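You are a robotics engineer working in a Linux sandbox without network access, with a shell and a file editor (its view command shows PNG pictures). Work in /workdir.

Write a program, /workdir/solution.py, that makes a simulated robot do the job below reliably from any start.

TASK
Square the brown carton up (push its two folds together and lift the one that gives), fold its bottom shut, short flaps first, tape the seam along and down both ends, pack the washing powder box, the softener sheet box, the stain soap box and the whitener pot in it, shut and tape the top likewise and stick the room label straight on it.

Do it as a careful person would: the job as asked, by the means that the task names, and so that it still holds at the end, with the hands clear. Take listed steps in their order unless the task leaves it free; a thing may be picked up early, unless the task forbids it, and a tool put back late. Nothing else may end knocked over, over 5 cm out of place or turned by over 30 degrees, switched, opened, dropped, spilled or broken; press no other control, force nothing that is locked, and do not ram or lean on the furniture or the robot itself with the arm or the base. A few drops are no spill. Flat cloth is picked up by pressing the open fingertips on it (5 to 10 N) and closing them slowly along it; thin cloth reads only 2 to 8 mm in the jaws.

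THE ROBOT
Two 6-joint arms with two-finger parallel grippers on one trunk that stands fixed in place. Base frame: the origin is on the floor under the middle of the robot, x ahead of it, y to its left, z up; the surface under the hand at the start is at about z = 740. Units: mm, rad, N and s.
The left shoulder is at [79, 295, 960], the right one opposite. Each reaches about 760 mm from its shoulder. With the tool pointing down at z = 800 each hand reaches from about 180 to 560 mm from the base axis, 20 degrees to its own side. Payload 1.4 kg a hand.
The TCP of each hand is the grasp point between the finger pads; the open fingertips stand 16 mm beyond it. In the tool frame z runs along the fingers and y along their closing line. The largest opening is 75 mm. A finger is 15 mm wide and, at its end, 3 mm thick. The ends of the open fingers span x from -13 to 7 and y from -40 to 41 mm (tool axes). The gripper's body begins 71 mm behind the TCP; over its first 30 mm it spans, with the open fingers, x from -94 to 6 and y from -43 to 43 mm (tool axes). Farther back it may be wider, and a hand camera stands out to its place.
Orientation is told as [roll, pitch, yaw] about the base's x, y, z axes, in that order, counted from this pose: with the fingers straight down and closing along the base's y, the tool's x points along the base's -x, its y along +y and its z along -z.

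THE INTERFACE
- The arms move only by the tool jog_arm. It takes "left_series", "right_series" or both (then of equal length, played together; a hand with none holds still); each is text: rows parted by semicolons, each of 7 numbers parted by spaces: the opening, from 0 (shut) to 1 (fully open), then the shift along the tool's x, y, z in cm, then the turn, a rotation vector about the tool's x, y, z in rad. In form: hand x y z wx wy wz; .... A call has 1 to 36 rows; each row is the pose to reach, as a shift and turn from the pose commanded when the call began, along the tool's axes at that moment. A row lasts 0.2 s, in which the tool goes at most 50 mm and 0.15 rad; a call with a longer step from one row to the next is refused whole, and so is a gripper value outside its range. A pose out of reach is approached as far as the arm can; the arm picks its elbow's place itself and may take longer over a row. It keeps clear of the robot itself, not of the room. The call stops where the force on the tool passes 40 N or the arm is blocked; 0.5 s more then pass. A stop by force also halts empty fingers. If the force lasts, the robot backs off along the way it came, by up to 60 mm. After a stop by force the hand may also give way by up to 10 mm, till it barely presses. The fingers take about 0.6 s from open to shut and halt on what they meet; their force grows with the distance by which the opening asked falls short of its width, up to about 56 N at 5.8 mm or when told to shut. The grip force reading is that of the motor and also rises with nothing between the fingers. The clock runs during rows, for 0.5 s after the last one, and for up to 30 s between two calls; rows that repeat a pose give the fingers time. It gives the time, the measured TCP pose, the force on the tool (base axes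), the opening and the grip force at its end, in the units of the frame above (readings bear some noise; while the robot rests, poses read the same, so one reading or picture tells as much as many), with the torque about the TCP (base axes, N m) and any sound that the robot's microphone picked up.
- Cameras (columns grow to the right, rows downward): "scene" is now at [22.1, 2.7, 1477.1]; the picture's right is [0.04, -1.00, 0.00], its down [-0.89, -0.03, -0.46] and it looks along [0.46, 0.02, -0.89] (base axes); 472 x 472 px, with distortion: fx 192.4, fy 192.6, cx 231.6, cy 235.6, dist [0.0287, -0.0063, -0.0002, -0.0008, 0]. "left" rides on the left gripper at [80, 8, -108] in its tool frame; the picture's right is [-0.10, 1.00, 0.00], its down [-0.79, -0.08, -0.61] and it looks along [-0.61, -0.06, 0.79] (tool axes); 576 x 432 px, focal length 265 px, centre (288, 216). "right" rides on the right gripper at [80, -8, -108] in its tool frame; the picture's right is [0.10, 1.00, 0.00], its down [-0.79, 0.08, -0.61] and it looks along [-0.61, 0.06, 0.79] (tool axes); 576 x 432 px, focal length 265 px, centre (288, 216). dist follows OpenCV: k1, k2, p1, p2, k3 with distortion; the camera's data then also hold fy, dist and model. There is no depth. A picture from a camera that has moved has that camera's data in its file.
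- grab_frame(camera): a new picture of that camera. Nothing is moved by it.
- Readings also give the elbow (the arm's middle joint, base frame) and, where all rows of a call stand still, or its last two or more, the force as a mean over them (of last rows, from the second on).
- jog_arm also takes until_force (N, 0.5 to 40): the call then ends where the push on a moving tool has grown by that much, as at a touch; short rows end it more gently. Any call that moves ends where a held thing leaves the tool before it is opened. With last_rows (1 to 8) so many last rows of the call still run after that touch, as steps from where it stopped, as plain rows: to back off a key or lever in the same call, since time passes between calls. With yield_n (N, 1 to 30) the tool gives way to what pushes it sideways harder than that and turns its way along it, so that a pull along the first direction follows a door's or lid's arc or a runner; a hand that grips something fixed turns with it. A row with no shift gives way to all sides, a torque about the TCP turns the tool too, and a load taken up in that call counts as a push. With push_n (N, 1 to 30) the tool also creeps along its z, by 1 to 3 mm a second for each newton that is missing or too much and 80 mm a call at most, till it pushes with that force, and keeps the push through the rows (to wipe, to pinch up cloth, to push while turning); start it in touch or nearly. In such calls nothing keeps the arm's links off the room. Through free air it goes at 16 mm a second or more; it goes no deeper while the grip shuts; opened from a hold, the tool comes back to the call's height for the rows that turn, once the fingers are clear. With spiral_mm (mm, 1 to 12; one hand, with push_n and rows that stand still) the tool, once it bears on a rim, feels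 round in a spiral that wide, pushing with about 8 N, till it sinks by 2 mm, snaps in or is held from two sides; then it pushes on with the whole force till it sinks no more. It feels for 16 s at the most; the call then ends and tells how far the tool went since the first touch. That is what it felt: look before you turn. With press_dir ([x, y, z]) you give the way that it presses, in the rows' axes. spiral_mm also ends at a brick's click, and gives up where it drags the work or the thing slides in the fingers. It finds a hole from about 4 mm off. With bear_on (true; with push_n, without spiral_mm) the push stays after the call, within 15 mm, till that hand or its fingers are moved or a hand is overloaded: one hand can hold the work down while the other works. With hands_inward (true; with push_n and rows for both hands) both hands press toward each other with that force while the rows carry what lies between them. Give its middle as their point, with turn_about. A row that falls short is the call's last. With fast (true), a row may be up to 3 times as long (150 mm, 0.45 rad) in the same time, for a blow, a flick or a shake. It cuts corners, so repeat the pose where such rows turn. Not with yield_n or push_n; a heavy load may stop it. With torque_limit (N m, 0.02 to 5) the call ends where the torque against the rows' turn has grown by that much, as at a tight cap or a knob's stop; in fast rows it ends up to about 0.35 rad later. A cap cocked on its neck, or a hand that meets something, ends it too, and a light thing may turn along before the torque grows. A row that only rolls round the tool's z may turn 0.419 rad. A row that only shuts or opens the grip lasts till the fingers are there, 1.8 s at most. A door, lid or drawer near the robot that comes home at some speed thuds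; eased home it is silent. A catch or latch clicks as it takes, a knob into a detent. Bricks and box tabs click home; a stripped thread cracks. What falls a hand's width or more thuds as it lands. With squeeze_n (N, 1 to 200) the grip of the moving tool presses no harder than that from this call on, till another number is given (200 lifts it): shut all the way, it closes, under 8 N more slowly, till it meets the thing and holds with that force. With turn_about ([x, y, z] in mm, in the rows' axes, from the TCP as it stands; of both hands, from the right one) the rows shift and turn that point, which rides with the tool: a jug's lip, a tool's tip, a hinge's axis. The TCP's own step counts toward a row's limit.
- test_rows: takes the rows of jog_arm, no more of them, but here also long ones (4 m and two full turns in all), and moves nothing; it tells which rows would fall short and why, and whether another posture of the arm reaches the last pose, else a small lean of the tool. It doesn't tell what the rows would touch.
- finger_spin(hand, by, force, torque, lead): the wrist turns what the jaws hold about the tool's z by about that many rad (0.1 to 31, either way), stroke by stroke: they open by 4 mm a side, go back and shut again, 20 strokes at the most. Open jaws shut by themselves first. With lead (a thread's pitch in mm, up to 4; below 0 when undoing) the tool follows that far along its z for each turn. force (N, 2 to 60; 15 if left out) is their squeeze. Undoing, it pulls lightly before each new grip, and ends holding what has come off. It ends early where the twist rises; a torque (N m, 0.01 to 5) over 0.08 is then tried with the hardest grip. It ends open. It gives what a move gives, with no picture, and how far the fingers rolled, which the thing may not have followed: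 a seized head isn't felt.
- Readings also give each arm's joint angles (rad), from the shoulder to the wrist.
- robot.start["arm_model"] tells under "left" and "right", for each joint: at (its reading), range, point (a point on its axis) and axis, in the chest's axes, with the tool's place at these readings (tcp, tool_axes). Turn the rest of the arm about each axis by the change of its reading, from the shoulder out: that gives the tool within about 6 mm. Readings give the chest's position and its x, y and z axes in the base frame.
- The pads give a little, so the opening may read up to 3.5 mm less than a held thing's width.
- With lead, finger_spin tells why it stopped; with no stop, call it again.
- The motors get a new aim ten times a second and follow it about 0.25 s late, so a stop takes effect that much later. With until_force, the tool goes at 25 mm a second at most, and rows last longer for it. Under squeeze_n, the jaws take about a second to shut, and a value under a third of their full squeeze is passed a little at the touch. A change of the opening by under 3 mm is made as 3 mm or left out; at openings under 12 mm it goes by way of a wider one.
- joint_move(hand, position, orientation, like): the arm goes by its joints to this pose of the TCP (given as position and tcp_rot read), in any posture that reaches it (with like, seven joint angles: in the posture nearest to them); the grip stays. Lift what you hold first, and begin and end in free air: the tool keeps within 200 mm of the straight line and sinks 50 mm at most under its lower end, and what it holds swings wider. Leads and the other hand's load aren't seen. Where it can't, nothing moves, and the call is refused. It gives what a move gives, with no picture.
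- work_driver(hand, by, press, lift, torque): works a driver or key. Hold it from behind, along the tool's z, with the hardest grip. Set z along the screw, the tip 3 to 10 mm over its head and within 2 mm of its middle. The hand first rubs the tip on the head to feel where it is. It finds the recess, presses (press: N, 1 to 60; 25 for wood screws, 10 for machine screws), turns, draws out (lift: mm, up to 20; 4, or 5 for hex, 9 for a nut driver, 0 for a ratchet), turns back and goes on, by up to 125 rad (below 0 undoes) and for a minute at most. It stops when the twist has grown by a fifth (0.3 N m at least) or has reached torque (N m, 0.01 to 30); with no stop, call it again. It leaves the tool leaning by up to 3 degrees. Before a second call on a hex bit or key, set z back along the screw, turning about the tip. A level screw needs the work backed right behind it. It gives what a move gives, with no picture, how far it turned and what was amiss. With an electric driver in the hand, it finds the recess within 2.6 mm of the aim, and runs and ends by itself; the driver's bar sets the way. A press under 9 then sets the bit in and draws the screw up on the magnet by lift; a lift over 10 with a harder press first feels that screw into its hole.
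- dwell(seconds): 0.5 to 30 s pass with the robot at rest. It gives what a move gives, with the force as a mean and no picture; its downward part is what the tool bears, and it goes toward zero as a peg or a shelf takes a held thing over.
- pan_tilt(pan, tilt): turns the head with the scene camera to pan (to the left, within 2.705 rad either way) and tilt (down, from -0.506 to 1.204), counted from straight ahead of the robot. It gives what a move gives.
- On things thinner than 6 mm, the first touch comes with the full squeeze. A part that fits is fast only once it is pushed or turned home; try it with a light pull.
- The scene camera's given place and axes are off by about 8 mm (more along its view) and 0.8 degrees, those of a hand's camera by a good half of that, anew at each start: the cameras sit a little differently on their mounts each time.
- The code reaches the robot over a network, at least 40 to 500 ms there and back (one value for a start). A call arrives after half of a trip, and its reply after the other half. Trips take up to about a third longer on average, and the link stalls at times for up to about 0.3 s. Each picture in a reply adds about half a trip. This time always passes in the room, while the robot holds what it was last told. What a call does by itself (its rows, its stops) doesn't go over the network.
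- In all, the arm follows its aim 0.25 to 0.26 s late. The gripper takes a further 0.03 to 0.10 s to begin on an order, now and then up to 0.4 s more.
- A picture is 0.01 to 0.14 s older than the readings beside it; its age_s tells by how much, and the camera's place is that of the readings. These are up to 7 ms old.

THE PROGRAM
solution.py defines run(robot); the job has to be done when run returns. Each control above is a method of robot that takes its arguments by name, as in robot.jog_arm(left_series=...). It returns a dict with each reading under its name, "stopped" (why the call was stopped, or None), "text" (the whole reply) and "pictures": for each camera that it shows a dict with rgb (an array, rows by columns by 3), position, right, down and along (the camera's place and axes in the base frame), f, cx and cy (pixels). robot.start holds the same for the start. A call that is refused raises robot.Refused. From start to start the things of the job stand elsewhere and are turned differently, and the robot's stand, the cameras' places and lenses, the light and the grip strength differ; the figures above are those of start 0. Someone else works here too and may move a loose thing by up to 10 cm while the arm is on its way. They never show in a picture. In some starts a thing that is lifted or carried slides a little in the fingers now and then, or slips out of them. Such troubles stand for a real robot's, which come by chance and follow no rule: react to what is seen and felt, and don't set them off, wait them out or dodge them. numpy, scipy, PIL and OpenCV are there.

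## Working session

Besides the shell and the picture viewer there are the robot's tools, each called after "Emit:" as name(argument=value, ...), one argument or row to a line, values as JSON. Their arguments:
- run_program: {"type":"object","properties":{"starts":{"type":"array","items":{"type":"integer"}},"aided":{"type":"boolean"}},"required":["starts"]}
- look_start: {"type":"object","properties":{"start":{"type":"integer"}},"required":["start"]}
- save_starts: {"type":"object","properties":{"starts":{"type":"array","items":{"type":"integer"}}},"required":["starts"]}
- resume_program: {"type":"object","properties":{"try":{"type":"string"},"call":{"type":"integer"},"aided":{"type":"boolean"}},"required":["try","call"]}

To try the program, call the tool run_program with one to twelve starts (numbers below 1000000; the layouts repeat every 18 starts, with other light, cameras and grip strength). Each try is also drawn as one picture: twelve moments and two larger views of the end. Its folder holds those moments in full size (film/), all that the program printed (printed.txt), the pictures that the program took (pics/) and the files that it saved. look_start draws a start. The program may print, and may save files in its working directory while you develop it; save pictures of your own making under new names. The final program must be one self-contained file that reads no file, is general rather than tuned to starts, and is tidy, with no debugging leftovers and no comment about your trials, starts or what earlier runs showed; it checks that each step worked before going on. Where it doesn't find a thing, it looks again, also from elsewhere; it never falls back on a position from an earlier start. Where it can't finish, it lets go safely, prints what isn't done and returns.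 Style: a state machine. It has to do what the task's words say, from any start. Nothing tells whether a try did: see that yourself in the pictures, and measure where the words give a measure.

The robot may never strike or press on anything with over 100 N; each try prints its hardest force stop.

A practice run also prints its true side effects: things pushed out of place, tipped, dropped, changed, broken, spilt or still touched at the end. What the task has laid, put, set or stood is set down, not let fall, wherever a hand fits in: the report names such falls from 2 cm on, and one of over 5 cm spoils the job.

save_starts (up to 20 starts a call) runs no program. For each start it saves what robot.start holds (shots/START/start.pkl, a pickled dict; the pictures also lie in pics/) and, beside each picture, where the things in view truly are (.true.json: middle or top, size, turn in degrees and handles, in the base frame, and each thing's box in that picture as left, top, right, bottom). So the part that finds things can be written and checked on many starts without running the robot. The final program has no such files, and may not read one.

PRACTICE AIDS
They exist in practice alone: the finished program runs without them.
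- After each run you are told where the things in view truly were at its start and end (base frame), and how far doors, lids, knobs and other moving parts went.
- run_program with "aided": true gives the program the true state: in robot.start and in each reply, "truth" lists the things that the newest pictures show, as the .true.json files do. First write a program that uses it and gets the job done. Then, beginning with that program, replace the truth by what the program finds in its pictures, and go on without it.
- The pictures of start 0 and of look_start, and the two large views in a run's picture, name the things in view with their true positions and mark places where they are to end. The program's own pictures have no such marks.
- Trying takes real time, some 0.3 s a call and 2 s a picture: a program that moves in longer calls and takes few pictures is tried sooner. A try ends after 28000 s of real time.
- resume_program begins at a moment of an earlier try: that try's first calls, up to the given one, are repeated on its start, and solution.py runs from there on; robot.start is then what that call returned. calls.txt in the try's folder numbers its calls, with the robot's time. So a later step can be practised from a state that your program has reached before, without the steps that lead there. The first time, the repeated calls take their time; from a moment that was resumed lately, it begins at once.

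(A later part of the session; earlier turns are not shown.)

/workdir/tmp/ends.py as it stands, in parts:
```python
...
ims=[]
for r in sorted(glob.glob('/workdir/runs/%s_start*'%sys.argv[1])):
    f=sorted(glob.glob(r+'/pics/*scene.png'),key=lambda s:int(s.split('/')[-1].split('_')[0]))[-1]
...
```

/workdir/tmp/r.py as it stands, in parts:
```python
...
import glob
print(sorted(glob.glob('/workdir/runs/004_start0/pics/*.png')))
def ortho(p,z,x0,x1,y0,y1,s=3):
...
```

View /workdir/tmp/ends154.png

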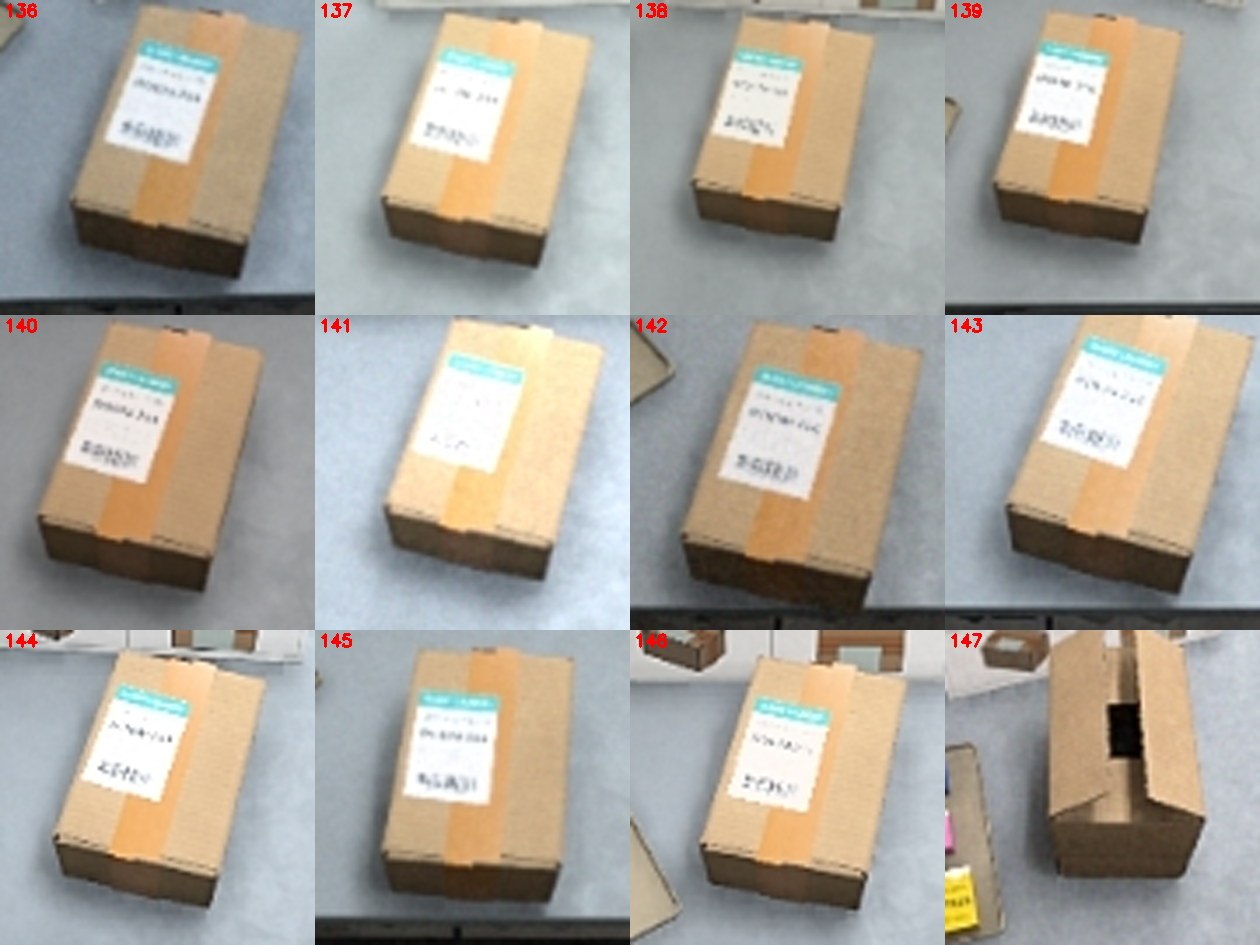

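View /workdir/runs/154_start147/film.png

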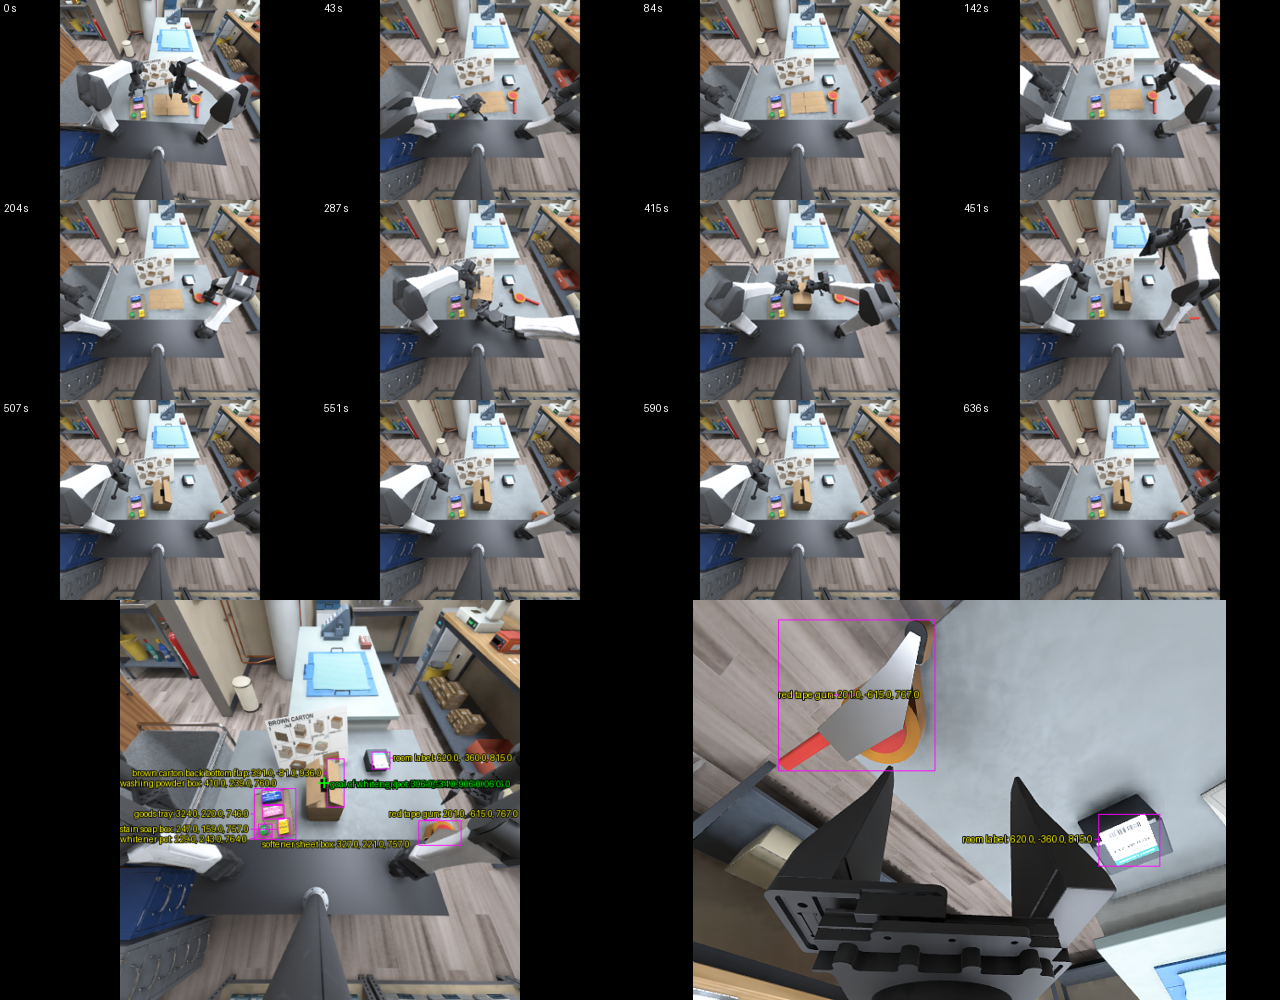

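```bash
cd /workdir; cat > tmp/m147.py <<'EOF'
import cv2,numpy as np
d='/workdir/runs/154_start147/pics/'
a=[cv2.resize(cv2.imread(d+f'{n}_scene.png')[170:330,280:440],(420,420),interpolation=cv2.INTER_CUBIC) for n in (243,270,292)]
b=[cv2.resize(cv2.imread(d+f'{n}_right.png'),(420,315)) for n in (251,273,282,295,304,257)]
cv2.imwrite('/workdir/tmp/o147.png',np.vstack([np.hstack(a),np.hstack(b[:3]),np.hstack(b[3:])]))
EOF
python tmp/m147.py; sed -n 214,240p runs/154_start147/calls.txt | tr '\n' ';'; cat src/f_turn.py | sed -n 1,110p
```

```text
214 431.1 s jog_arm;215 431.2 s grab_frame;216 432.6 s jog_arm;217 433.7 s jog_arm;218 434.8 s jog_arm;219 435.8 s jog_arm;220 437.9 s jog_arm;221 438.0 s grab_frame;222 440.4 s jog_arm;223 443.1 s jog_arm;224 451.0 s jog_arm;225 456.4 s jog_arm;226 456.6 s grab_frame;227 458.4 s jog_arm;228 460.3 s jog_arm;229 461.1 s joint_move;230 465.0 s jog_arm;231 473.1 s jog_arm;232 474.1 s jog_arm;233 475.8 s jog_arm;234 477.7 s jog_arm;235 479.5 s jog_arm;236 482.2 s jog_arm;237 486.5 s jog_arm;238 486.6 s grab_frame;239 487.0 s grab_frame;240 490.3 s jog_arm;
    # ------------------------------------------------------------ turning the carton over

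    def look_at_carton(self, skew=0.01):
        """Find the carton from above, near to where it was or else farther off, and give the picture."""
        view = self.rig.snap('scene')
        for reach in (1, 4):
            steps = np.arange(-reach, reach + 1)
            carton, fit = self.see_carton([view], self.carton, (20, 20, 10, 0.01 if self.packed else skew),
                                          grid(30 * steps, 30 * steps, 12 * steps, [0]))
            if fit.good(0.35) and norm(carton.centre - self.carton.centre) < 45 * reach:
                self.carton = carton
                return view
        raise Trouble('the carton is not as it should be')

    def clamp(self, place, yaw, out=0, force=0):
        """The shut fingers of both hands on the long walls. They only hold there if they are nearly level."""
        aims = {}
        for name, arm in self.rig.arms.items():
            side = rz(yaw) @ EY * arm.side
            R = frame(vec(0, -arm.side * cos(24), -sin(24)), UP) @ rz(10 * arm.side)
            options = [put(place + side * (SHORT / 2 + 6 + out), rz(turn) @ ry(-lean) @ R, CLOSED, -force * side)
                       for turn, lean in ((yaw, 60), (0, 60), (0, 53), (0, 45))]
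            aims[name] = max(options, key=lambda aim: min(3, arm.room(aim)))
        return aims

    def tip_over(self):
        """Lift the carton's near end between both hands, and roll it over its far flap onto its far end."""
        rig = self.rig
        self.park('right')
        self.look_at_carton()
        axle, yaw = vec(-55, 0, -2), self.carton.yaw
        start, edge = self.carton.at(*axle), vec(LONG / 2 + CARD, 0, TABLE - STANDING)
        goal = vec(430, self.spot[1], TABLE + edge[0])
        foot = goal + ry(90) @ edge

        def rolled(angle, lift):
            return self.clamp(foot + ry(angle) @ (axle - edge) + lift * UP, -3, 0, CLAMP_FORCE)

        rig.travel(self.blocks(), **self.clamp(start + 70 * UP, yaw, 60))
        rig.move(hold=0, **self.clamp(start, yaw, 30))
        rig.follow(1, **{name: [aim] for name, aim in self.clamp(start, yaw, 10).items()})
        for aims in (*(self.clamp(start + rise * UP, yaw, 0, CLAMP_FORCE) for rise in (0, 30, 60, 80, 100)),
                     rolled(58, 14), rolled(50, 6), *(rolled(angle, -5) for angle in (54, 63, 72, 81, 90))):
            rig.track(rows=4, pressing=True, **aims)
        end = foot + ry(90) @ (axle - edge)
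        rig.move(rows=4, hold=0, **self.clamp(end, -3, 5))
        rig.move(rows=3, hold=0, **self.clamp(end + 10 * UP, -3, 70))
        self.stand_back()
        return self.check_turn

    def check_turn(self):
        """Go on from the way that the carton lies, which its dark mouth tells: on its end, upright or bottom up."""
        view, shut, rim = self.rig.snap('scene'), (90, 90, 90, 90), HEIGHT / 2 + FLAP

        def find(x, z, R):
            return self.see_carton([view], Carton(vec(x, self.spot[1], TABLE + z), R, lower=shut), (20, 20, 10, 0.01),
                                   grid(range(-90, 91, 30), range(-60, 61, 30), (-12, 0, 12), [0]))

        def light(*axes):
            return view.light(self.carton.centre + grid(*axes) @ self.carton.R.T)

        self.carton, fit = find(430, LONG / 2 + CARD, rz(-3) @ ry(-90))
        if fit.good(0.35) and light((65, 80), (-40, 0, 40), [rim]) < 0.6 * light([LONG / 2], (-50, 50), (0, 50, 100)):
            return self.turn_upright
        self.carton, fit = find(420, LID, LEVEL)
        if fit.good(0.35) and light((-60, 0, 60), (-45, 0, 45), [rim]) < 0.6:
            return self.hold_far_flap
        self.carton = Carton(vec(*self.carton.centre[:2], STANDING), self.carton.R, upper=shut)
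        raise Trouble('the carton did not turn over')

    def turn_upright(self):
        """Take the carton by its upper flap and set it down on its taped bottom."""
        rig, tube = self.rig, self.carton
        self.take_upper_flap(tube)
        place = self.free_place(vec(420, -20), (10, 40), [(-140, -115, 125, 115)])
        upright = replace(tube, centre=vec(*place, TABLE + LID), R=rz(-15))
        self.swing_up(tube, replace(upright, centre=upright.centre + 35 * UP))
        rig.move(pace=15, right=self.flap_pinch(upright, PINCH))
        self.carton = upright
        self.look_at_carton()
        return self.bend_near_flap_out

    def hold_far_flap(self):
        """Take hold of the far flap of the upright carton."""
        rig, self.pinched_at = self.rig, 10
        rig.settings = dict(squeeze_n=200)
        self.stand_back('left')
        self.look_at_carton()
        self.pinch_far_flap()
        self.look_into_carton()
        return self.fold_short_top_flaps if self.packed else self.bend_near_flap_out

    def bend_near_flap_out(self):
        """Bend the near flap outward, so that the hand's camera has room over the carton."""
        rig = self.rig
        rig.travel(self.blocks(), left=self.over_flap(NEAR, 35, 105, CLOSED, -8))
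        rig.move(left=self.over_flap(NEAR, 30, 56, CLOSED, -8), hold=0)
        way = [self.over_flap(NEAR, inward, up, CLOSED, -8, 6, -force) for inward, up, force in
               ((8, 56, 0), (-10, 55, 2), (-26, 49, 3), (-39, 39, 4), (-49, 24, 4), (-54, 6, 4), (-54, -12, 4))]
        self.work_against(self.right, way, repeats=1)
        rig.wait(3)
        rig.move(pace=25, left=[self.over_flap(NEAR, -45, 35, CLOSED, -8), self.over_flap(NEAR, -20, 105, CLOSED, -8)])
        self.carton = replace(self.carton, upper=(-55, 0, 0, 0))
        self.let_go_of_flap()
        self.park('right')
        self.look_into_carton()
        if self.carton.upper[NEAR] > -35:
            raise Trouble('the near flap sprang back')
        return self.pick_good
```

View /workdir/tmp/o147.png

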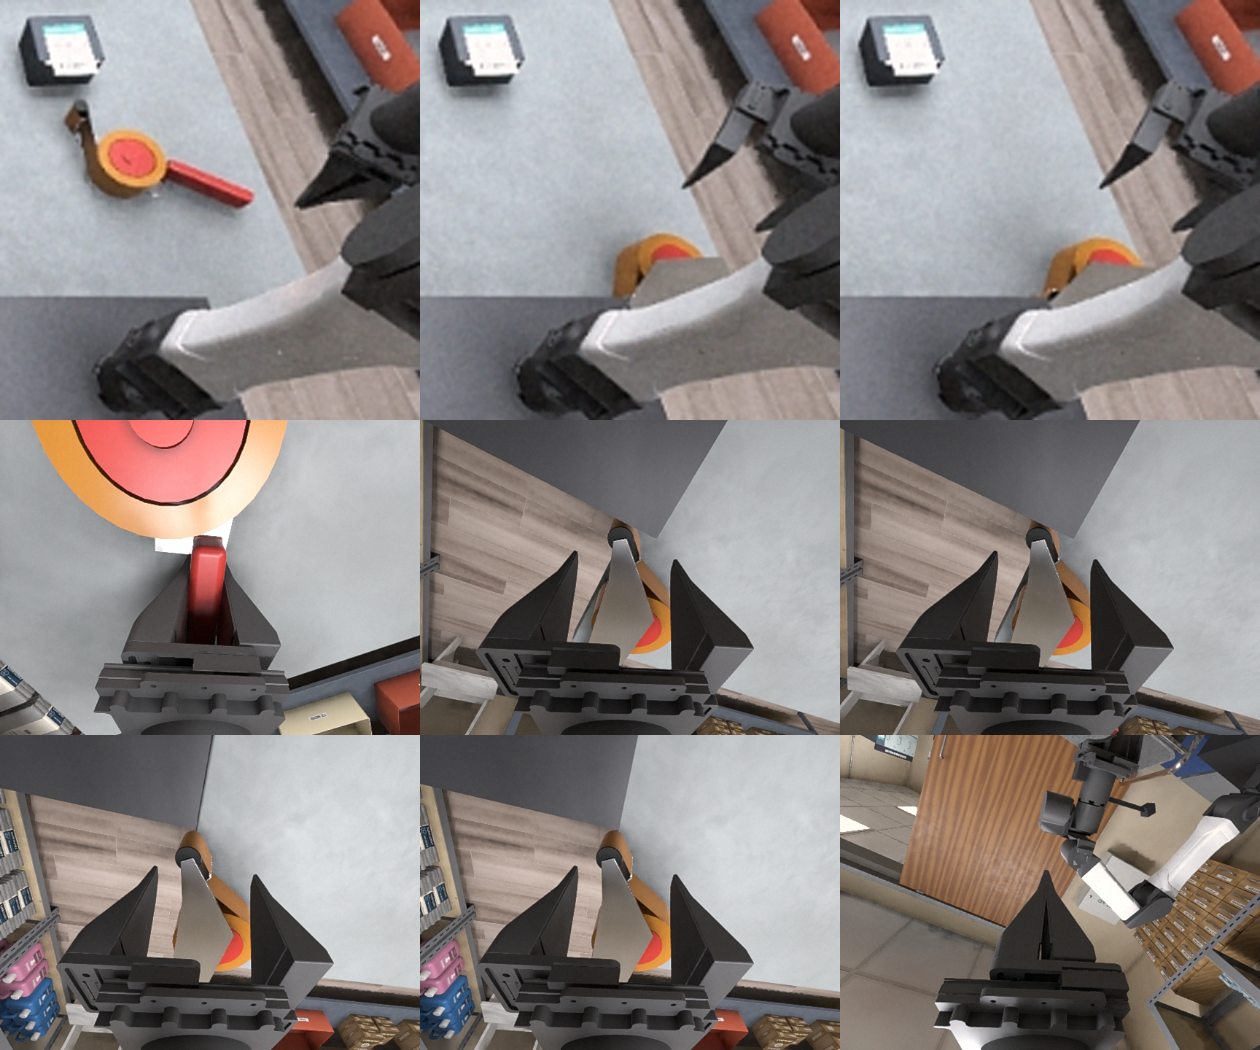

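```bash
cd /workdir; cat tmp/nearend.py; grep -l "gun slipped\|gun sits badly" runs/*/printed.txt runs/*/log.txt | cut -d/ -f2 | sort -u | tr '\n' ' '; echo; grep -l "tape_far_end" runs/*/marks.txt | cut -d/ -f2 | sed 's/.*start//' | sort -un | wc -l; grep -n "GUN_POINTS\|^HUB\|^ROLLER\|GUN_LEVEL" src/*.py | head; grep -n "def gun_scene" -B22 -A16 src/b_see.py
```

```text
import os,sys,pickle,glob,re; os.environ['DRY']='1'; sys.dont_write_bytecode=True; sys.path.insert(0,'/workdir/dev')
import prog; from prog import *
a=[]
for spec in sys.argv[1:]:
    run,step=spec.split(':'); d='/workdir/runs/%s/'%run
    n=[int(x) for x in re.findall(step+r'@(\d+)',open(d+'marks.txt').read())][-1]
    f=min((f for f in glob.glob(d+'view_*_scene.pkl') if int(f.split('view_')[1][:-10])>n),key=lambda f:int(f.split('view_')[1][:-10]))
    v=pickle.load(open(f,'rb'))[0]; c=v.project(np.array([[390,-30,850.]]))[0]; r=int(v.focal[0]*.3)
    im=cv2.resize(cv2.getRectSubPix(v.rgb[...,::-1].copy(),(2*r,2*r),tuple(map(float,c))),(320,320),interpolation=cv2.INTER_CUBIC)
    im=(255*(im/255)**.6).astype(np.uint8); cv2.putText(im,spec,(4,16),0,.45,(0,0,255),1); a.append(im)
while len(a)%4: a.append(a[0]*0)
cv2.imwrite('/workdir/tmp/o.png',np.vstack([np.hstack(a[i:i+4]) for i in range(0,len(a),4)]))
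106_start4 121_start20 148_start135 151_start127 154_start147 
51
src/b_see.py:284:ROLLER, HUB, GUN_LEVEL = vec(141.5, -50.5, 0), vec(35.5, 8.5, 0), TABLE + 29
src/b_see.py:287:GUN_POINTS = np.vstack([disc(centre, radius, z)[::2] for centre, radius in ((HUB, 54), (ROLLER, 12)) for z in (-29, 29)]
src/b_see.py:296:    return Aim(vec(x, y, GUN_LEVEL), rz(yaw))
src/e_tape.py:12:        for points in view.patches(ORANGE, GUN_LEVEL + 24, 3000)[:3]:
src/e_tape.py:72:        self.right.carry(hold.p + GUN_POINTS @ hold.R.T, GUN_WEIGHT, hold.at(20 * EX), hold.at(ROLLER))
src/e_tape.py:79:        return feeder_block(lying_label(*self.label), overhang).distance(gun.p + GUN_POINTS @ gun.R.T).min()
src/e_tape.py:234:        view.hide([gun.p + GUN_POINTS @ gun.R.T], 3)
269-
270-def disc(centre, radius, z):
271-    return np.array([centre + (radius * cos(a), radius * sin(a), z) for a in range(0, 360, 15)])
272-
273-
274-def oblong(x0, y0, x1, y1, z):
275-    return np.array([(x0, y0, z), (x1, y0, z), (x1, y1, z), (x0, y1, z)], float)
276-
277-
278-def prism(top, depth):
279-    bottom = top - depth * UP
280-    return [top, bottom] + [np.array([top[i - 1], top[i], bottom[i], bottom[i - 1]]) for i in range(len(top))]
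281-
282-
283-# The gun's x runs from its handle towards its roller, its z across the tape.
284-ROLLER, HUB, GUN_LEVEL = vec(141.5, -50.5, 0), vec(35.5, 8.5, 0), TABLE + 29
285-GUN_FACES = {RED: [disc(HUB, 37, 23.5)] + prism(oblong(-152, -27.7, -27, -6.3, 17.5), 35),
286-             ORANGE: prism(disc(HUB, 54, 24), 48)}
287-GUN_POINTS = np.vstack([disc(centre, radius, z)[::2] for centre, radius in ((HUB, 54), (ROLLER, 12)) for z in (-29, 29)]
288-                       + [grid((-153, -93, -33), (-29, -5), (-17, 17))])
289-
290-
291:def gun_scene(views, gun):
292-    return [(view, placed(faces, gun.p, gun.R), colour) for view in views for colour, faces in GUN_FACES.items()]
293-
294-
295-def lying_gun(x, y, yaw):
296-    return Aim(vec(x, y, GUN_LEVEL), rz(yaw))
297-
298-
299-# The label's x runs along it, from the end that overhangs its feeder.
300-LABEL_LEVEL = TABLE + 75
301-LABEL = oblong(-57, -38, 57, 38, 0)
302-LABEL_BODY, LABEL_HEADER = grid((-50, -25, 0, 25), (-31, 31), [0]), grid((42, 50), (-28, 0, 28), [0])
303-FEEDER_RIM = np.vstack([grid((-15, 20, 55), (-46, 46), [0]), grid([66], (-25, 25), [0])])
304-FEEDER_SIDES = np.vstack([grid((-15, 25, 60), [55], (-30, -55)), grid([-28], (-10, 35), [-62])])
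305-
306-
307-def lying_label(x, y, yaw, rise=0):
```

```bash
cd /workdir; cat > tmp/tapes.py <<'EOF'
"""tapes.py RUN: scene pictures with the carton on its end (found by its look) and at the end, brightened"""
import sys,glob,cv2,numpy as np
ref=None; ims=[]
def crop(f): return cv2.imread(f)[185:285,185:285]
def feat(im):
    im=im.astype(float); r=(im[...,2]-im[...,0])/(im.sum(2)+30); return cv2.GaussianBlur((r>0.06)*1.,(0,0),2)
for r in sorted(glob.glob('/workdir/runs/%s_start*'%sys.argv[1])):
    calls=[l.split() for l in open(r+'/calls.txt')]; grabs=[int(c[0]) for c in calls if c[-1]=='grab_frame']
    pics=sorted(glob.glob(r+'/pics/*.png'),key=lambda s:int(s.split('/')[-1].split('_')[0]))[3:]
    gaps=np.diff(grabs); pick=None
    for i in range(2,len(gaps)):
        if gaps[i-2]>=28 and gaps[i-1]>=24 and 17<=gaps[i]<=24 and 'right' in pics[i-2]: pick=i+1; break
    for f in ([pics[pick]] if pick else [pics[0]])+[[p for p in pics if 'scene' in p][-1]]:
        c=cv2.resize(crop(f),None,fx=2.4,fy=2.4,interpolation=cv2.INTER_CUBIC)
        if len(ims)%2: c=(255*(c/255)**.55).astype(np.uint8)
        h=cv2.cvtColor(c,cv2.COLOR_BGR2HSV).astype(float); h[...,1]=np.clip(h[...,1]*(2.2 if len(ims)%2 else 1.3),0,255); c=cv2.cvtColor(h.astype(np.uint8),cv2.COLOR_HSV2BGR)
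        cv2.putText(c,r.split('start')[1],(4,16),0,.55,(0,0,255),2); ims.append(c)
while len(ims)%6: ims.append(ims[0]*0)
cv2.imwrite('/workdir/tmp/o.png',np.vstack([np.hstack(ims[i:i+6]) for i in range(0,len(ims),6)]))
EOF
python tmp/tapes.py 154; for r in 106_start4 121_start20 151_start127; do grep -n -B7 "gun slipped\|gun sits badly" runs/$r/log.txt | head -9 | cut -c1-170; done
```

```text
201-  # 451 ['stopped in row 6 (right hand): the held thing left the tool; the commanded pose is now the measured one']
202-452 take_gun:1471 G[196,-296,47] b-92 roll-90 f[0,0,-2] true[198,-313,-75] F(424,45,790) L(294,10,790) y-19 t90 btf=51 fBf=90 ftf=51 lBf=89 ltf=92 lw=89
203-== 452 tape_far_end clock 809
204-453 tape_far_:1580 joint_move  
205-455 tape_far_:1580 G[72,21,111] b65 roll5 f[0,-1,-3] mid(399,-27,790) y-19 t90 btf=51 fBf=90 ftf=51 lBf=89 ltf=92 lw=89 rtf=93
206-  # 456 ['taken']
207-   fit see_hold:1450 [-1.9 -0.1  0.   0.  -0.4 -0.3] 2 / 227 mid(399,-27,790) y-19 t90 btf=51 fBf=90 ftf=51 lBf=89 ltf=92 lw=89 rtf=93
208:TROUBLE the gun sits badly in the hand
```

View /workdir/tmp/o.png

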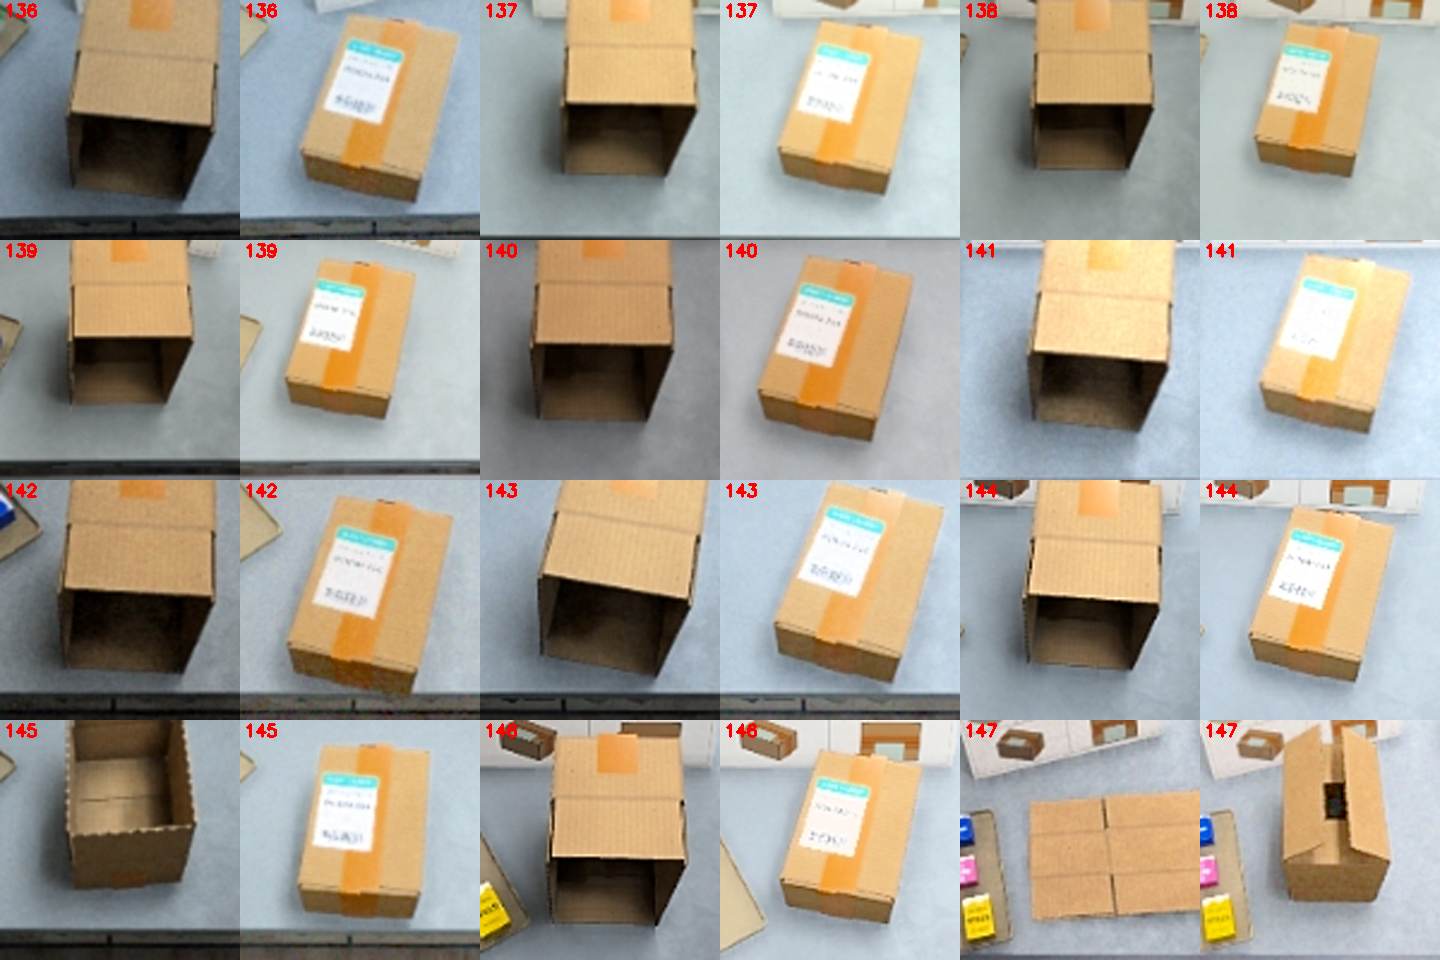

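```bash
cd /workdir; grep -n "    def " src/d_job.py | tr '\n' ' ' | sed 's/    def //g' | cut -c1-2500; echo; sed -n '/def flap_pinch/,/def over_flap/p' src/d_job.py
```

```text
40:__init__(self, robot): 65:finish(self, part): 69:blocks(self): 72:park(self, *names): 76:search(self, name, see, arm, spots): 89:get_ready(self): 97:see_flat(view): 99:    scene(x): 102:    slots(x): 118:find_flat(self): 121:calibration_aims(self, arm, count): 137:photograph_flat(self, count): 157:calibrate(self): 164:    scene(x): 174:    tip_misses(x): 190:survey(self): 201:map_table(self, view): 222:free_place(self, wish, leeway, areas): 224:    cost(place): 232:opening_place(self, right_room=280): 237:place_flat(self): 248:        tips(t, height, press=0): 268:stand_back(self, *names): 276:open_carton(self): 287:    at(y, z, x=-20): 290:    lifter(out, height, force=(0, 0, 0)): 293:    pusher(out, height, force=(0, 0, 0)): 297:    tips(): 300:    outs(): 303:    squeeze(push, height): 310:    raised(corner, push, shift=0.0, lift=0.0, lean=5.0): 368:see_carton(self, views, prior, spread=(25, 25, 10, 0.01), around=((0, 0, 0, 0),), flaps=()): 373:    shape(x): 379:    scene(x): 387:flap_pinch(self, carton, gap, back=0.0, tilt=0.0): 394:take_upper_flap(self, tube): 401:pinch_far_flap(self): 409:pinch_flap(self, arm): 414:check_pinch(arm): 418:swing_up(self, tube, hanging): 429:let_go_of_flap(self): 434:take_tube(self): 441:hanging_tube(self): 444:stand_up(self): 451:hang_tube(self): 463:square_up(self): 471:    bent(corner): 474:    inside(corner, inward, up=22): 500:over_flap(self, index, inward, up, gap, lean, tilt=6, force=0): 507:crease(self, index): 513:work_against(self, holder, way, **manner): 519:fold_near_flap(self, stations): 527:fold_far_flap(self): 541:leave_short_flaps(self, near_rest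): 557:fold_short_flaps(self): 564:hold_long_flap(self): 569:    over(up, gap=OPEN): 586:on_long_flap(self, name, stations): 593:fold_long_flaps(self): 600:leave_long_flaps(self): 

    def flap_pinch(self, carton, gap, back=0.0, tilt=0.0):
        """The right hand's slanting hold on the upper far flap."""
        up = vec(sin(tilt), 0, cos(tilt))
        R = carton.R @ frame(EY * sin(55) - up * cos(55), -EY * cos(55) - up * sin(55))
        place = carton.flap_point(FAR, -47 * sin(0.7 * tilt), 47 * cos(0.7 * tilt), self.pinched_at)
        return put(place + carton.R @ up * back, R, gap, point=vec(0, 0, 10))

    def take_upper_flap(self, tube):
        """Pinch the flap that points at the robot from the top of the carton, which stands on an end."""
        rig, self.pinched_at = self.rig, 20
        rig.travel([LOW_THINGS] + tube.panels(), right=self.flap_pinch(tube, 60, 75, 22))
        rig.move(pace=15, right=self.flap_pinch(tube, 60, 0, 22))
        self.pinch_flap(self.right)

    def pinch_far_flap(self):
        """Pinch the upper far flap of the standing carton."""
        rig, carton = self.rig, self.carton
        rig.travel([LOW_THINGS] + carton.panels(), right=self.flap_pinch(carton, 60, 85, 8))
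        rig.move(pace=20, hold=0, right=self.flap_pinch(carton, 60, 30, 8))
        rig.follow(1, right=[self.flap_pinch(carton, 60, 0, 8)])
        self.pinch_flap(self.right)

    def pinch_flap(self, arm):
        self.rig.move(rows=5, **{arm.name: replace(arm.aim, gap=PINCH)})
        self.check_pinch(arm)

    @staticmethod
    def check_pinch(arm):
        if arm.width < 1.6:
            raise Trouble(f'the flap is not in the {arm.name} hand')

    def swing_up(self, tube, hanging):
        """Turn the carton by a quarter turn, so that the flap in the right hand points up."""
        way = []
        for t in np.linspace(0, 1, 13)[1:]:
            centre = tube.centre + (hanging.centre - tube.centre) * t + UP * 40 * sin(180 * t) ** 0.6
            R = rz(tube.yaw * (1 - t) + hanging.yaw * t) @ ry(90 * t - 90)
            way.append(self.flap_pinch(Carton(centre, R, tube.corner + (hanging.corner - tube.corner) * t), PINCH, 0,
                                       22 - 14 * ramp(t, 0, 0.35)))
        self.rig.move(right=way)
        self.carton = hanging

    def let_go_of_flap(self):
        hold = replace(self.right.now(), gap=30)
        self.rig.move(rows=3, right=hold)
        self.rig.move(hold=0, right=hold.shifted(-75 * hold.R[:, 2]))

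    def take_tube(self):
        """Take the tube by a short bottom flap, while the left hand keeps it open."""
        self.carton, _ = self.see_carton([self.rig.snap('scene')], self.carton, (8, 12, 4, 5),
                                         grid([0], range(-40, 41, 10), [0], range(-10, 16, 5)))
        self.take_upper_flap(self.carton)
        return self.stand_up

    def hanging_tube(self):
        return Carton(vec(self.spot[0] - 20, self.spot[1], STANDING + 35), LEVEL, 60)

    def stand_up(self):
        """Turn the tube so that its bottom is up."""
        top = self.left.aim.slack()
        self.rig.move(rows=3, hold=0, left=[top.shifted(by) for by in (8 * UP, vec(0, 25, 40), vec(0, 200, 40))])
        self.swing_up(self.carton, self.hanging_tube())
        return self.square_up

    def hang_tube(self):
        """Bring the tube back to where it is bent. If it has slipped from the right hand, it is taken again."""
        if self.right.aim.gap != PINCH or self.right.width < 1.6:
            self.draw_back(self.right)
            self.park('right')
            self.carton, self.pinched_at = Carton(self.spot + UP * (STANDING - TABLE), LEVEL, self.carton.corner), 20
            self.look_at_carton(20)
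            self.pinch_far_flap()
        self.carton = self.hanging_tube()
        self.rig.move(pace=20, right=self.flap_pinch(self.carton, PINCH, 0, 8))
        return self.square_up

    def square_up(self):
        """Bend the hanging tube far past square with a finger inside, so that it springs back to square."""
        rig, tube = self.rig, self.carton
        self.check_pinch(self.right)
        seen, _ = self.see_carton([rig.snap('scene')], tube, (10, 20, 4, 15),
                                  grid([0], range(-60, 61, 15), [0], (-12, 0, 12, 24)))
        self.pinched_at += (tube.flap_point(FAR, 0, 0) - seen.flap_point(FAR, 0, 0))[1]

        def bent(corner):
            return replace(tube, corner=corner)

        def inside(corner, inward, up=22):
            return put(bent(corner).flap_point(LEFT, inward, up, -60), pointing(-70, 52, 60), CLOSED)

        rig.move(pace=20, right=self.flap_pinch(tube, PINCH, 0, 8))
        rig.travel(self.blocks(), left=inside(60, 55, 115))
        rig.move(rows=3, hold=0, left=inside(60, 55))
        corners = (60, 75, 90, 105, 120, 135, 145, 153)
        rig.move(pace=20, left=[inside(c, 9) for c in corners],
                 right=[self.flap_pinch(bent(c), PINCH, 0, 8) for c in corners])
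        rig.wait(3)
        corners = (140, 120, 100, 88)
        rig.move(pace=25, left=[inside(c, 9 + 40 * ramp(c, 120, 88)) for c in corners],
                 right=[self.flap_pinch(bent(c), PINCH, 0, 8) for c in corners])
        rig.move(left=[inside(88, 49, 115), inside(88, -130, 115)], hold=0)
        self.carton = Carton(self.spot + UP * (STANDING - TABLE), LEVEL)
        rig.move(pace=20, right=[self.flap_pinch(self.carton, PINCH, 0, 8).shifted(vec(-6, 0, 14)),
                                 self.flap_pinch(self.carton, PINCH, 0, 0)])
        self.carton, _ = self.see_carton([rig.snap('scene')], self.carton, (15, 25, 5, 15),
                                         grid([0], (-15, 0, 15), [0], (-15, 0, 15)))
        if abs(self.carton.corner - 90) > 12:
            raise Trouble('the carton is not square')
        self.finish('squaring the carton up')
        return self.fold_short_flaps

    # ------------------------------------------------------------ folding flaps

    def over_flap(self, index, inward, up, gap, lean, tilt=6, force=0):
```

```bash
cd /workdir; sed -n '/^class Aim/,$p' src/a_core.py
```

```text
class Aim:
    """A pose of the TCP, an opening (None keeps it) and the force and torque that the hand exerts."""
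    p: np.ndarray
    R: np.ndarray
    gap: float = None
    load: np.ndarray = field(default_factory=lambda: np.zeros(6))

    def at(self, point):
        return self.p + self.R @ point

    def shifted(self, by, **changes):
        return replace(self, p=self.p + by, **changes)

    def slack(self, **changes):
        return replace(self, load=np.zeros(6), **changes)

    def carry(self, local):
        """A pose that is given in this one's frame."""
        return Aim(self.at(local.p), self.R @ local.R, local.gap)

    def inverse(self):
        return Aim(-self.p @ self.R, self.R.T)

    def towards(self, other, t, gliding=False):
        R = self.R @ from_rotvec(to_rotvec(self.R.T @ other.R) * t)
        gap = self.gap + (other.gap - self.gap) * t if gliding else other.gap
        return Aim(self.p + (other.p - self.p) * t, R, gap, self.load + (other.load - self.load) * t)


def put(place, R, gap=None, force=(0, 0, 0), point=TIP):
    """The aim that has a point of the tool at a place, pushing there with a force."""
    lever = R @ point
    return Aim(place - lever, R, gap, np.r_[force, np.cross(lever / 1000, force)])


class Arm:
    """One arm: its calibration, and the commands that make its soft joints go where they should."""

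    def __init__(self, name, side, reading):
        self.name, self.side = name, side
        self.offset, self.mount = np.zeros(6), np.zeros(6)
        self.friction = FRICTION.copy()
        self.way = np.zeros(6)
        self.extra = np.zeros(3)
        self.taken_at = None
        self.carry()
        self.read(reading)
        self.start_afresh(self.width)

    def carry(self, points=np.zeros((0, 3)), weight=0.0, weight_at=np.zeros(3), work_point=TIP):
        """Note what the hand holds, in the tool's frame."""
        self.carried, self.weight, self.weight_at, self.work_point = points, weight, weight_at, work_point
        self.taken_at = (self.taken_at or self.aim) if len(points) else None

    def read(self, reading):
        self.q = np.delete(reading[self.name + '_joint angles'], 2)
        self.told = vec(*reading[self.name + '_position']), vec(*reading[self.name + '_tcp_rot'])
        self.width = reading[self.name + '_grip_width']
        self.force = vec(*reading[self.name + '_wrist_force'])

    def start_afresh(self, gap):
        """Take the pose that is read as the one that is commanded."""
        self.sent = self.told[0], tool(*np.degrees(self.told[1]))
        self.aim = replace(self.now(), gap=gap)
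        self.turned_at = self.q + self.offset

    def now(self):
        _, _, p, R = chain(self.side, self.q + self.offset - PLAY * self.way)
        return Aim(p, R, self.width)

    def staying(self):
        """The aim that keeps the hand where it is, bearing down as it does but pushing no other way."""
        return put(self.now().at(TIP), self.aim.R, self.aim.gap, self.aim.load[2] * UP)

    def command(self, aim):
        """The pose to ask for so that the hand truly gets to the aim, against load and friction."""
        q = joints_for(self.side, aim.p, aim.R)[0]
        places, axes, _, _ = chain(self.side, q)
        moments = (np.cross(aim.p - places, aim.load[:3]) / 1000 + aim.load[3:]
                   + np.cross(aim.at(self.weight_at) - places, self.weight * UP) / 1000)
        q = q + (axes * moments).sum(1) / STIFFNESS
        gone = q - self.turned_at
        moved = (gone * self.way > 0) | (np.abs(gone) > 0.003)
        self.way = np.where(moved, np.sign(gone), self.way)
        self.turned_at = np.where(moved, q, self.turned_at)
        q = q - self.offset + (0.9 * self.friction + PLAY) * self.way
        return chain(self.side, np.clip(q, JOINT_LOW + 0.005, JOINT_HIGH - 0.005))[2:]

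    def camera(self):
        return vec(80, 8 * self.side, -108)

    def hand_parts(self, aim):
        """Convex sets of points that enclose the fingers, the body, the wrist and the camera."""
        half = (self.width if aim.gap is None else aim.gap) / 2
        parts = [FINGER * (1, s, 1) + (0, s * half, 0) for s in (1, -1)]
        parts += [BODY, WRIST, CAMERA_BOX + self.camera()]
        if len(self.carried):
            parts.append(self.carried)
        return [aim.p + part @ aim.R.T for part in parts]

    def link_balls(self, aim):
        q = joints_for(self.side, aim.p, aim.R)[0]
        places = chain(self.side, q)[0]
        return np.vstack([np.column_stack([np.linspace(places[i], places[i + 1], 7), np.full(7, radius)])
                          for i, radius in ((1, 42), (2, 36), (3, 36))])

    def balls(self, aim):
        """The arm as balls: x, y, z and radius. The part at the shoulder is left out."""
        hand = np.vstack(self.hand_parts(aim))
        return np.vstack([self.link_balls(aim)[3:], np.column_stack([hand, np.zeros(len(hand))])])

    def clearances(self, aim, blocks):
        """How freely the arm holds an aim: its joints' margin and its distance from each block, in mm."""
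        balls = self.balls(aim)
        gaps = [(block.distance(balls[:, :3]) - balls[:, 3]).min() for block in blocks]
        return vec(150 * joints_for(self.side, aim.p, aim.R)[1], *gaps)

    def room(self, aim, blocks=()):
        return self.clearances(aim, blocks).min()


FINGER = np.array([(x, y, z) for z in (16, 5, -12, -30, -55, -71) for k in [min(1, (16 - z) / 71)]
                   for x in (7, -3 - 27 * k, -13 - 52 * k) for y in (0, 3 + 22 * k)])
BODY = grid((-94, -44, 6), (-43, 0, 43), (-101, -86, -71))
WRIST = np.array([(-44 + 33 * cos(a), 33 * sin(a), z) for a in range(0, 360, 45) for z in (-120, -145, -170, -195)])
CAMERA_BOX = np.vstack([grid((-15, 15), (-15, 15), (-28, 0)) @ ry(-38).T, [(-25, 0, -10), (-50, 0, -17)]])


@dataclass
class Block:
    """A box that the arms keep away from."""
    centre: np.ndarray
    R: np.ndarray
    half: np.ndarray

    @staticmethod
    def between(low, high):
        low, high = vec(*low), vec(*high)
        return Block((low + high) / 2, LEVEL, (high - low) / 2)

    def distance(self, points):
        d = np.abs((points - self.centre) @ self.R) - self.half
        return np.linalg.norm(np.maximum(d, 0), axis=1) + np.minimum(d.max(1), 0)


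PLATFORM = Block.between((-300, -430, 600), (152, 430, 892))
MAST = Block.between((-85, -35, 890), (5, 35, 1600))
TABLE_TOP = Block.between((0, -900, 600), (1200, 900, TABLE))
LOW_THINGS = Block.between((0, -900, 600), (1200, 900, TABLE + 75))


def ball_gap(a, b):
    return (np.linalg.norm(a[:, None, :3] - b[None, :, :3], axis=2) - a[:, None, 3] - b[None, :, 3]).min()
```

```bash
cd /workdir; cat dev/dry2.py | cut -c1-260; cat dev/dry.py | cut -c1-220 | head -60; sed -n 1,10p dev/stubs.py | cut -c1-500
```

```text
"""dry2.py start [first step]: geometric dry run; the arms do as told and things are where they are expected"""
import os,sys,pickle,json,glob; os.environ['DRY']='1'; sys.dont_write_bytecode=True; sys.path.insert(0,'/workdir/dev')
import prog; from prog import *
n=sys.argv[1] if len(sys.argv)>1 else '0'
class Fake:
    class Refused(Exception): pass
    def __init__(s): s.start=pickle.load(open(f'/workdir/shots/{n}/start.pkl','rb')); s.t=0
    def __getattr__(s,c):
        def f(**k):
            s.t+=k.get('seconds',.65)+.2*max(k.get(h+'_series','').count(';')+1 for h in ('left','right')); Dev.clock=s.t
            return dict(text='clock',stopped=None,pictures=s.start['pictures'])
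        return f
_p=Rig.play
def play(s,steps):
    _p(s,steps)
    for a in s.arms.values(): a.q=joints_for(a.side,a.aim.p,a.aim.R)[0]-a.offset+PLAY*a.way; a.width=a.aim.gap or 2.6
Rig.play=play
rb=Fake(); TR={t['name']:t for f in glob.glob(f'/workdir/shots/{n}/pics/*true.json') for t in json.load(open(f))['things']}
def see_flat(s,v):
    if Dev.step=='place_flat' or getattr(Dev,'placed',0): Dev.placed=1; return vec(400,-60,0)
    c=TR.get('brown carton',dict(centre=[470,-60,0],yaw=-90)); a=c['yaw']+90; return np.r_[(vec(*c['centre'])-75*rz(a)[:,1])[:2],a]
Job.see_flat=see_flat; Job.map_table=lambda s,v:setattr(s.rig,'fixed',[PLATFORM,MAST,Block(vec(550,-60,740)+ry(40)@vec(40,0,160),ry(40),vec(40,270,170))])
prog.fingertips=lambda v:np.zeros((2,2)); prog.best_overlap=lambda s,c:min(c,key=norm)
if os.path.exists('/workdir/dev/stubs.py'): exec(open('/workdir/dev/stubs.py').read())
if os.environ.get('CK'):
    f=glob.glob('/workdir/runs/'+os.environ['CK']+'*.pkl')[0]; _i=Job.__init__
    def init(s,robot):
        _i(s,robot); name,_,state,rg=pickle.load(open(f,'rb')); rg['robot']=robot; s.rig.__dict__.update(rg); s.__dict__.update(state); s.left,s.right=s.rig.left,s.rig.right
        s.get_ready=getattr(s,name)
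    Job.__init__=init
if os.environ.get("WHY"): exec(open("/workdir/tmp/why.py").read())
os.chdir("/tmp"); run(rb)
"""dry run of solution.py: rows are taken as reached, truth stays as at the start"""
import sys,os,re,glob; sys.path[:0]=['/workdir','/workdir/dev']
from lib import *
import lib
class Fake:
    def __init__(s):
        src=open('/workdir/solution.py').read(); m=re.search(r'res=\((\d+),(\d+)\)',src)
        if m: s.start=pickle.load(open(glob.glob(f'/workdir/runs/{int(m[1]):03d}*/state.pkl')[0],'rb'))[int(m[2])][2]
        else:
            n=sys.argv[1] if len(sys.argv)>1 else '0'; s.start=pickle.load(open(f'/workdir/shots/{n}/start.pkl','rb'))
            s.start['truth']=[t for f in glob.glob(f'/workdir/shots/{n}/pics/*true.json') for t in json.load(open(f))['things']]
        s.l=dict(s.start); s.l.update(text='clock',stopped=None); s.t=0
    def __getattr__(s,n):
        def f(**k):
            if n=='grab_frame': return dict(pictures={k['camera']:dict(rgb=np.zeros((4,4,3),np.uint8))})
            s.t+=k.get('seconds',.6)+.2*max(k.get(h+'_series','').count(';')+1 for h in SIDE)
            return s.l
        return f
keep=Bot.keep
def k2(s):
    for h in SIDE: s.last[h+'_position']=s.cmd[h][0]; s.last[h+'_tcp_rot']=R2rpy(s.cmd[h][1])
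Bot.keep=k2; Bot.show=Bot.carton=lambda *a,**k:None
os.chdir('/tmp'); import solution; r=Fake(); solution.run(r); print('dry ok, %.0f s'%r.t)


GUNS={0:(320,-430,-10),1:(457,-474,4),6:(399,-333,8),12:(341,-372,-3),4:(348,-452,10),2:(300,-474,-17),3:(475,-340,17),5:(300,-335,17)}
def spot_gun(s,v): return vec(*GUNS[int(n)]) if s.gun_home is None else s.gun_rest
Job.spot_gun=spot_gun
_pl=Rig.play
def play2(s,steps):
    _pl(s,steps)
    if s.right.aim.gap==0 and (Dev.job.hold is not None) or s.right.aim.gap==0 and caller().startswith(('grip_gun','drag_gun','take_gun','tape','lay_','hover','roll','press_on','ease','return_g')): s.right.width=22
Rig.play=play2
```

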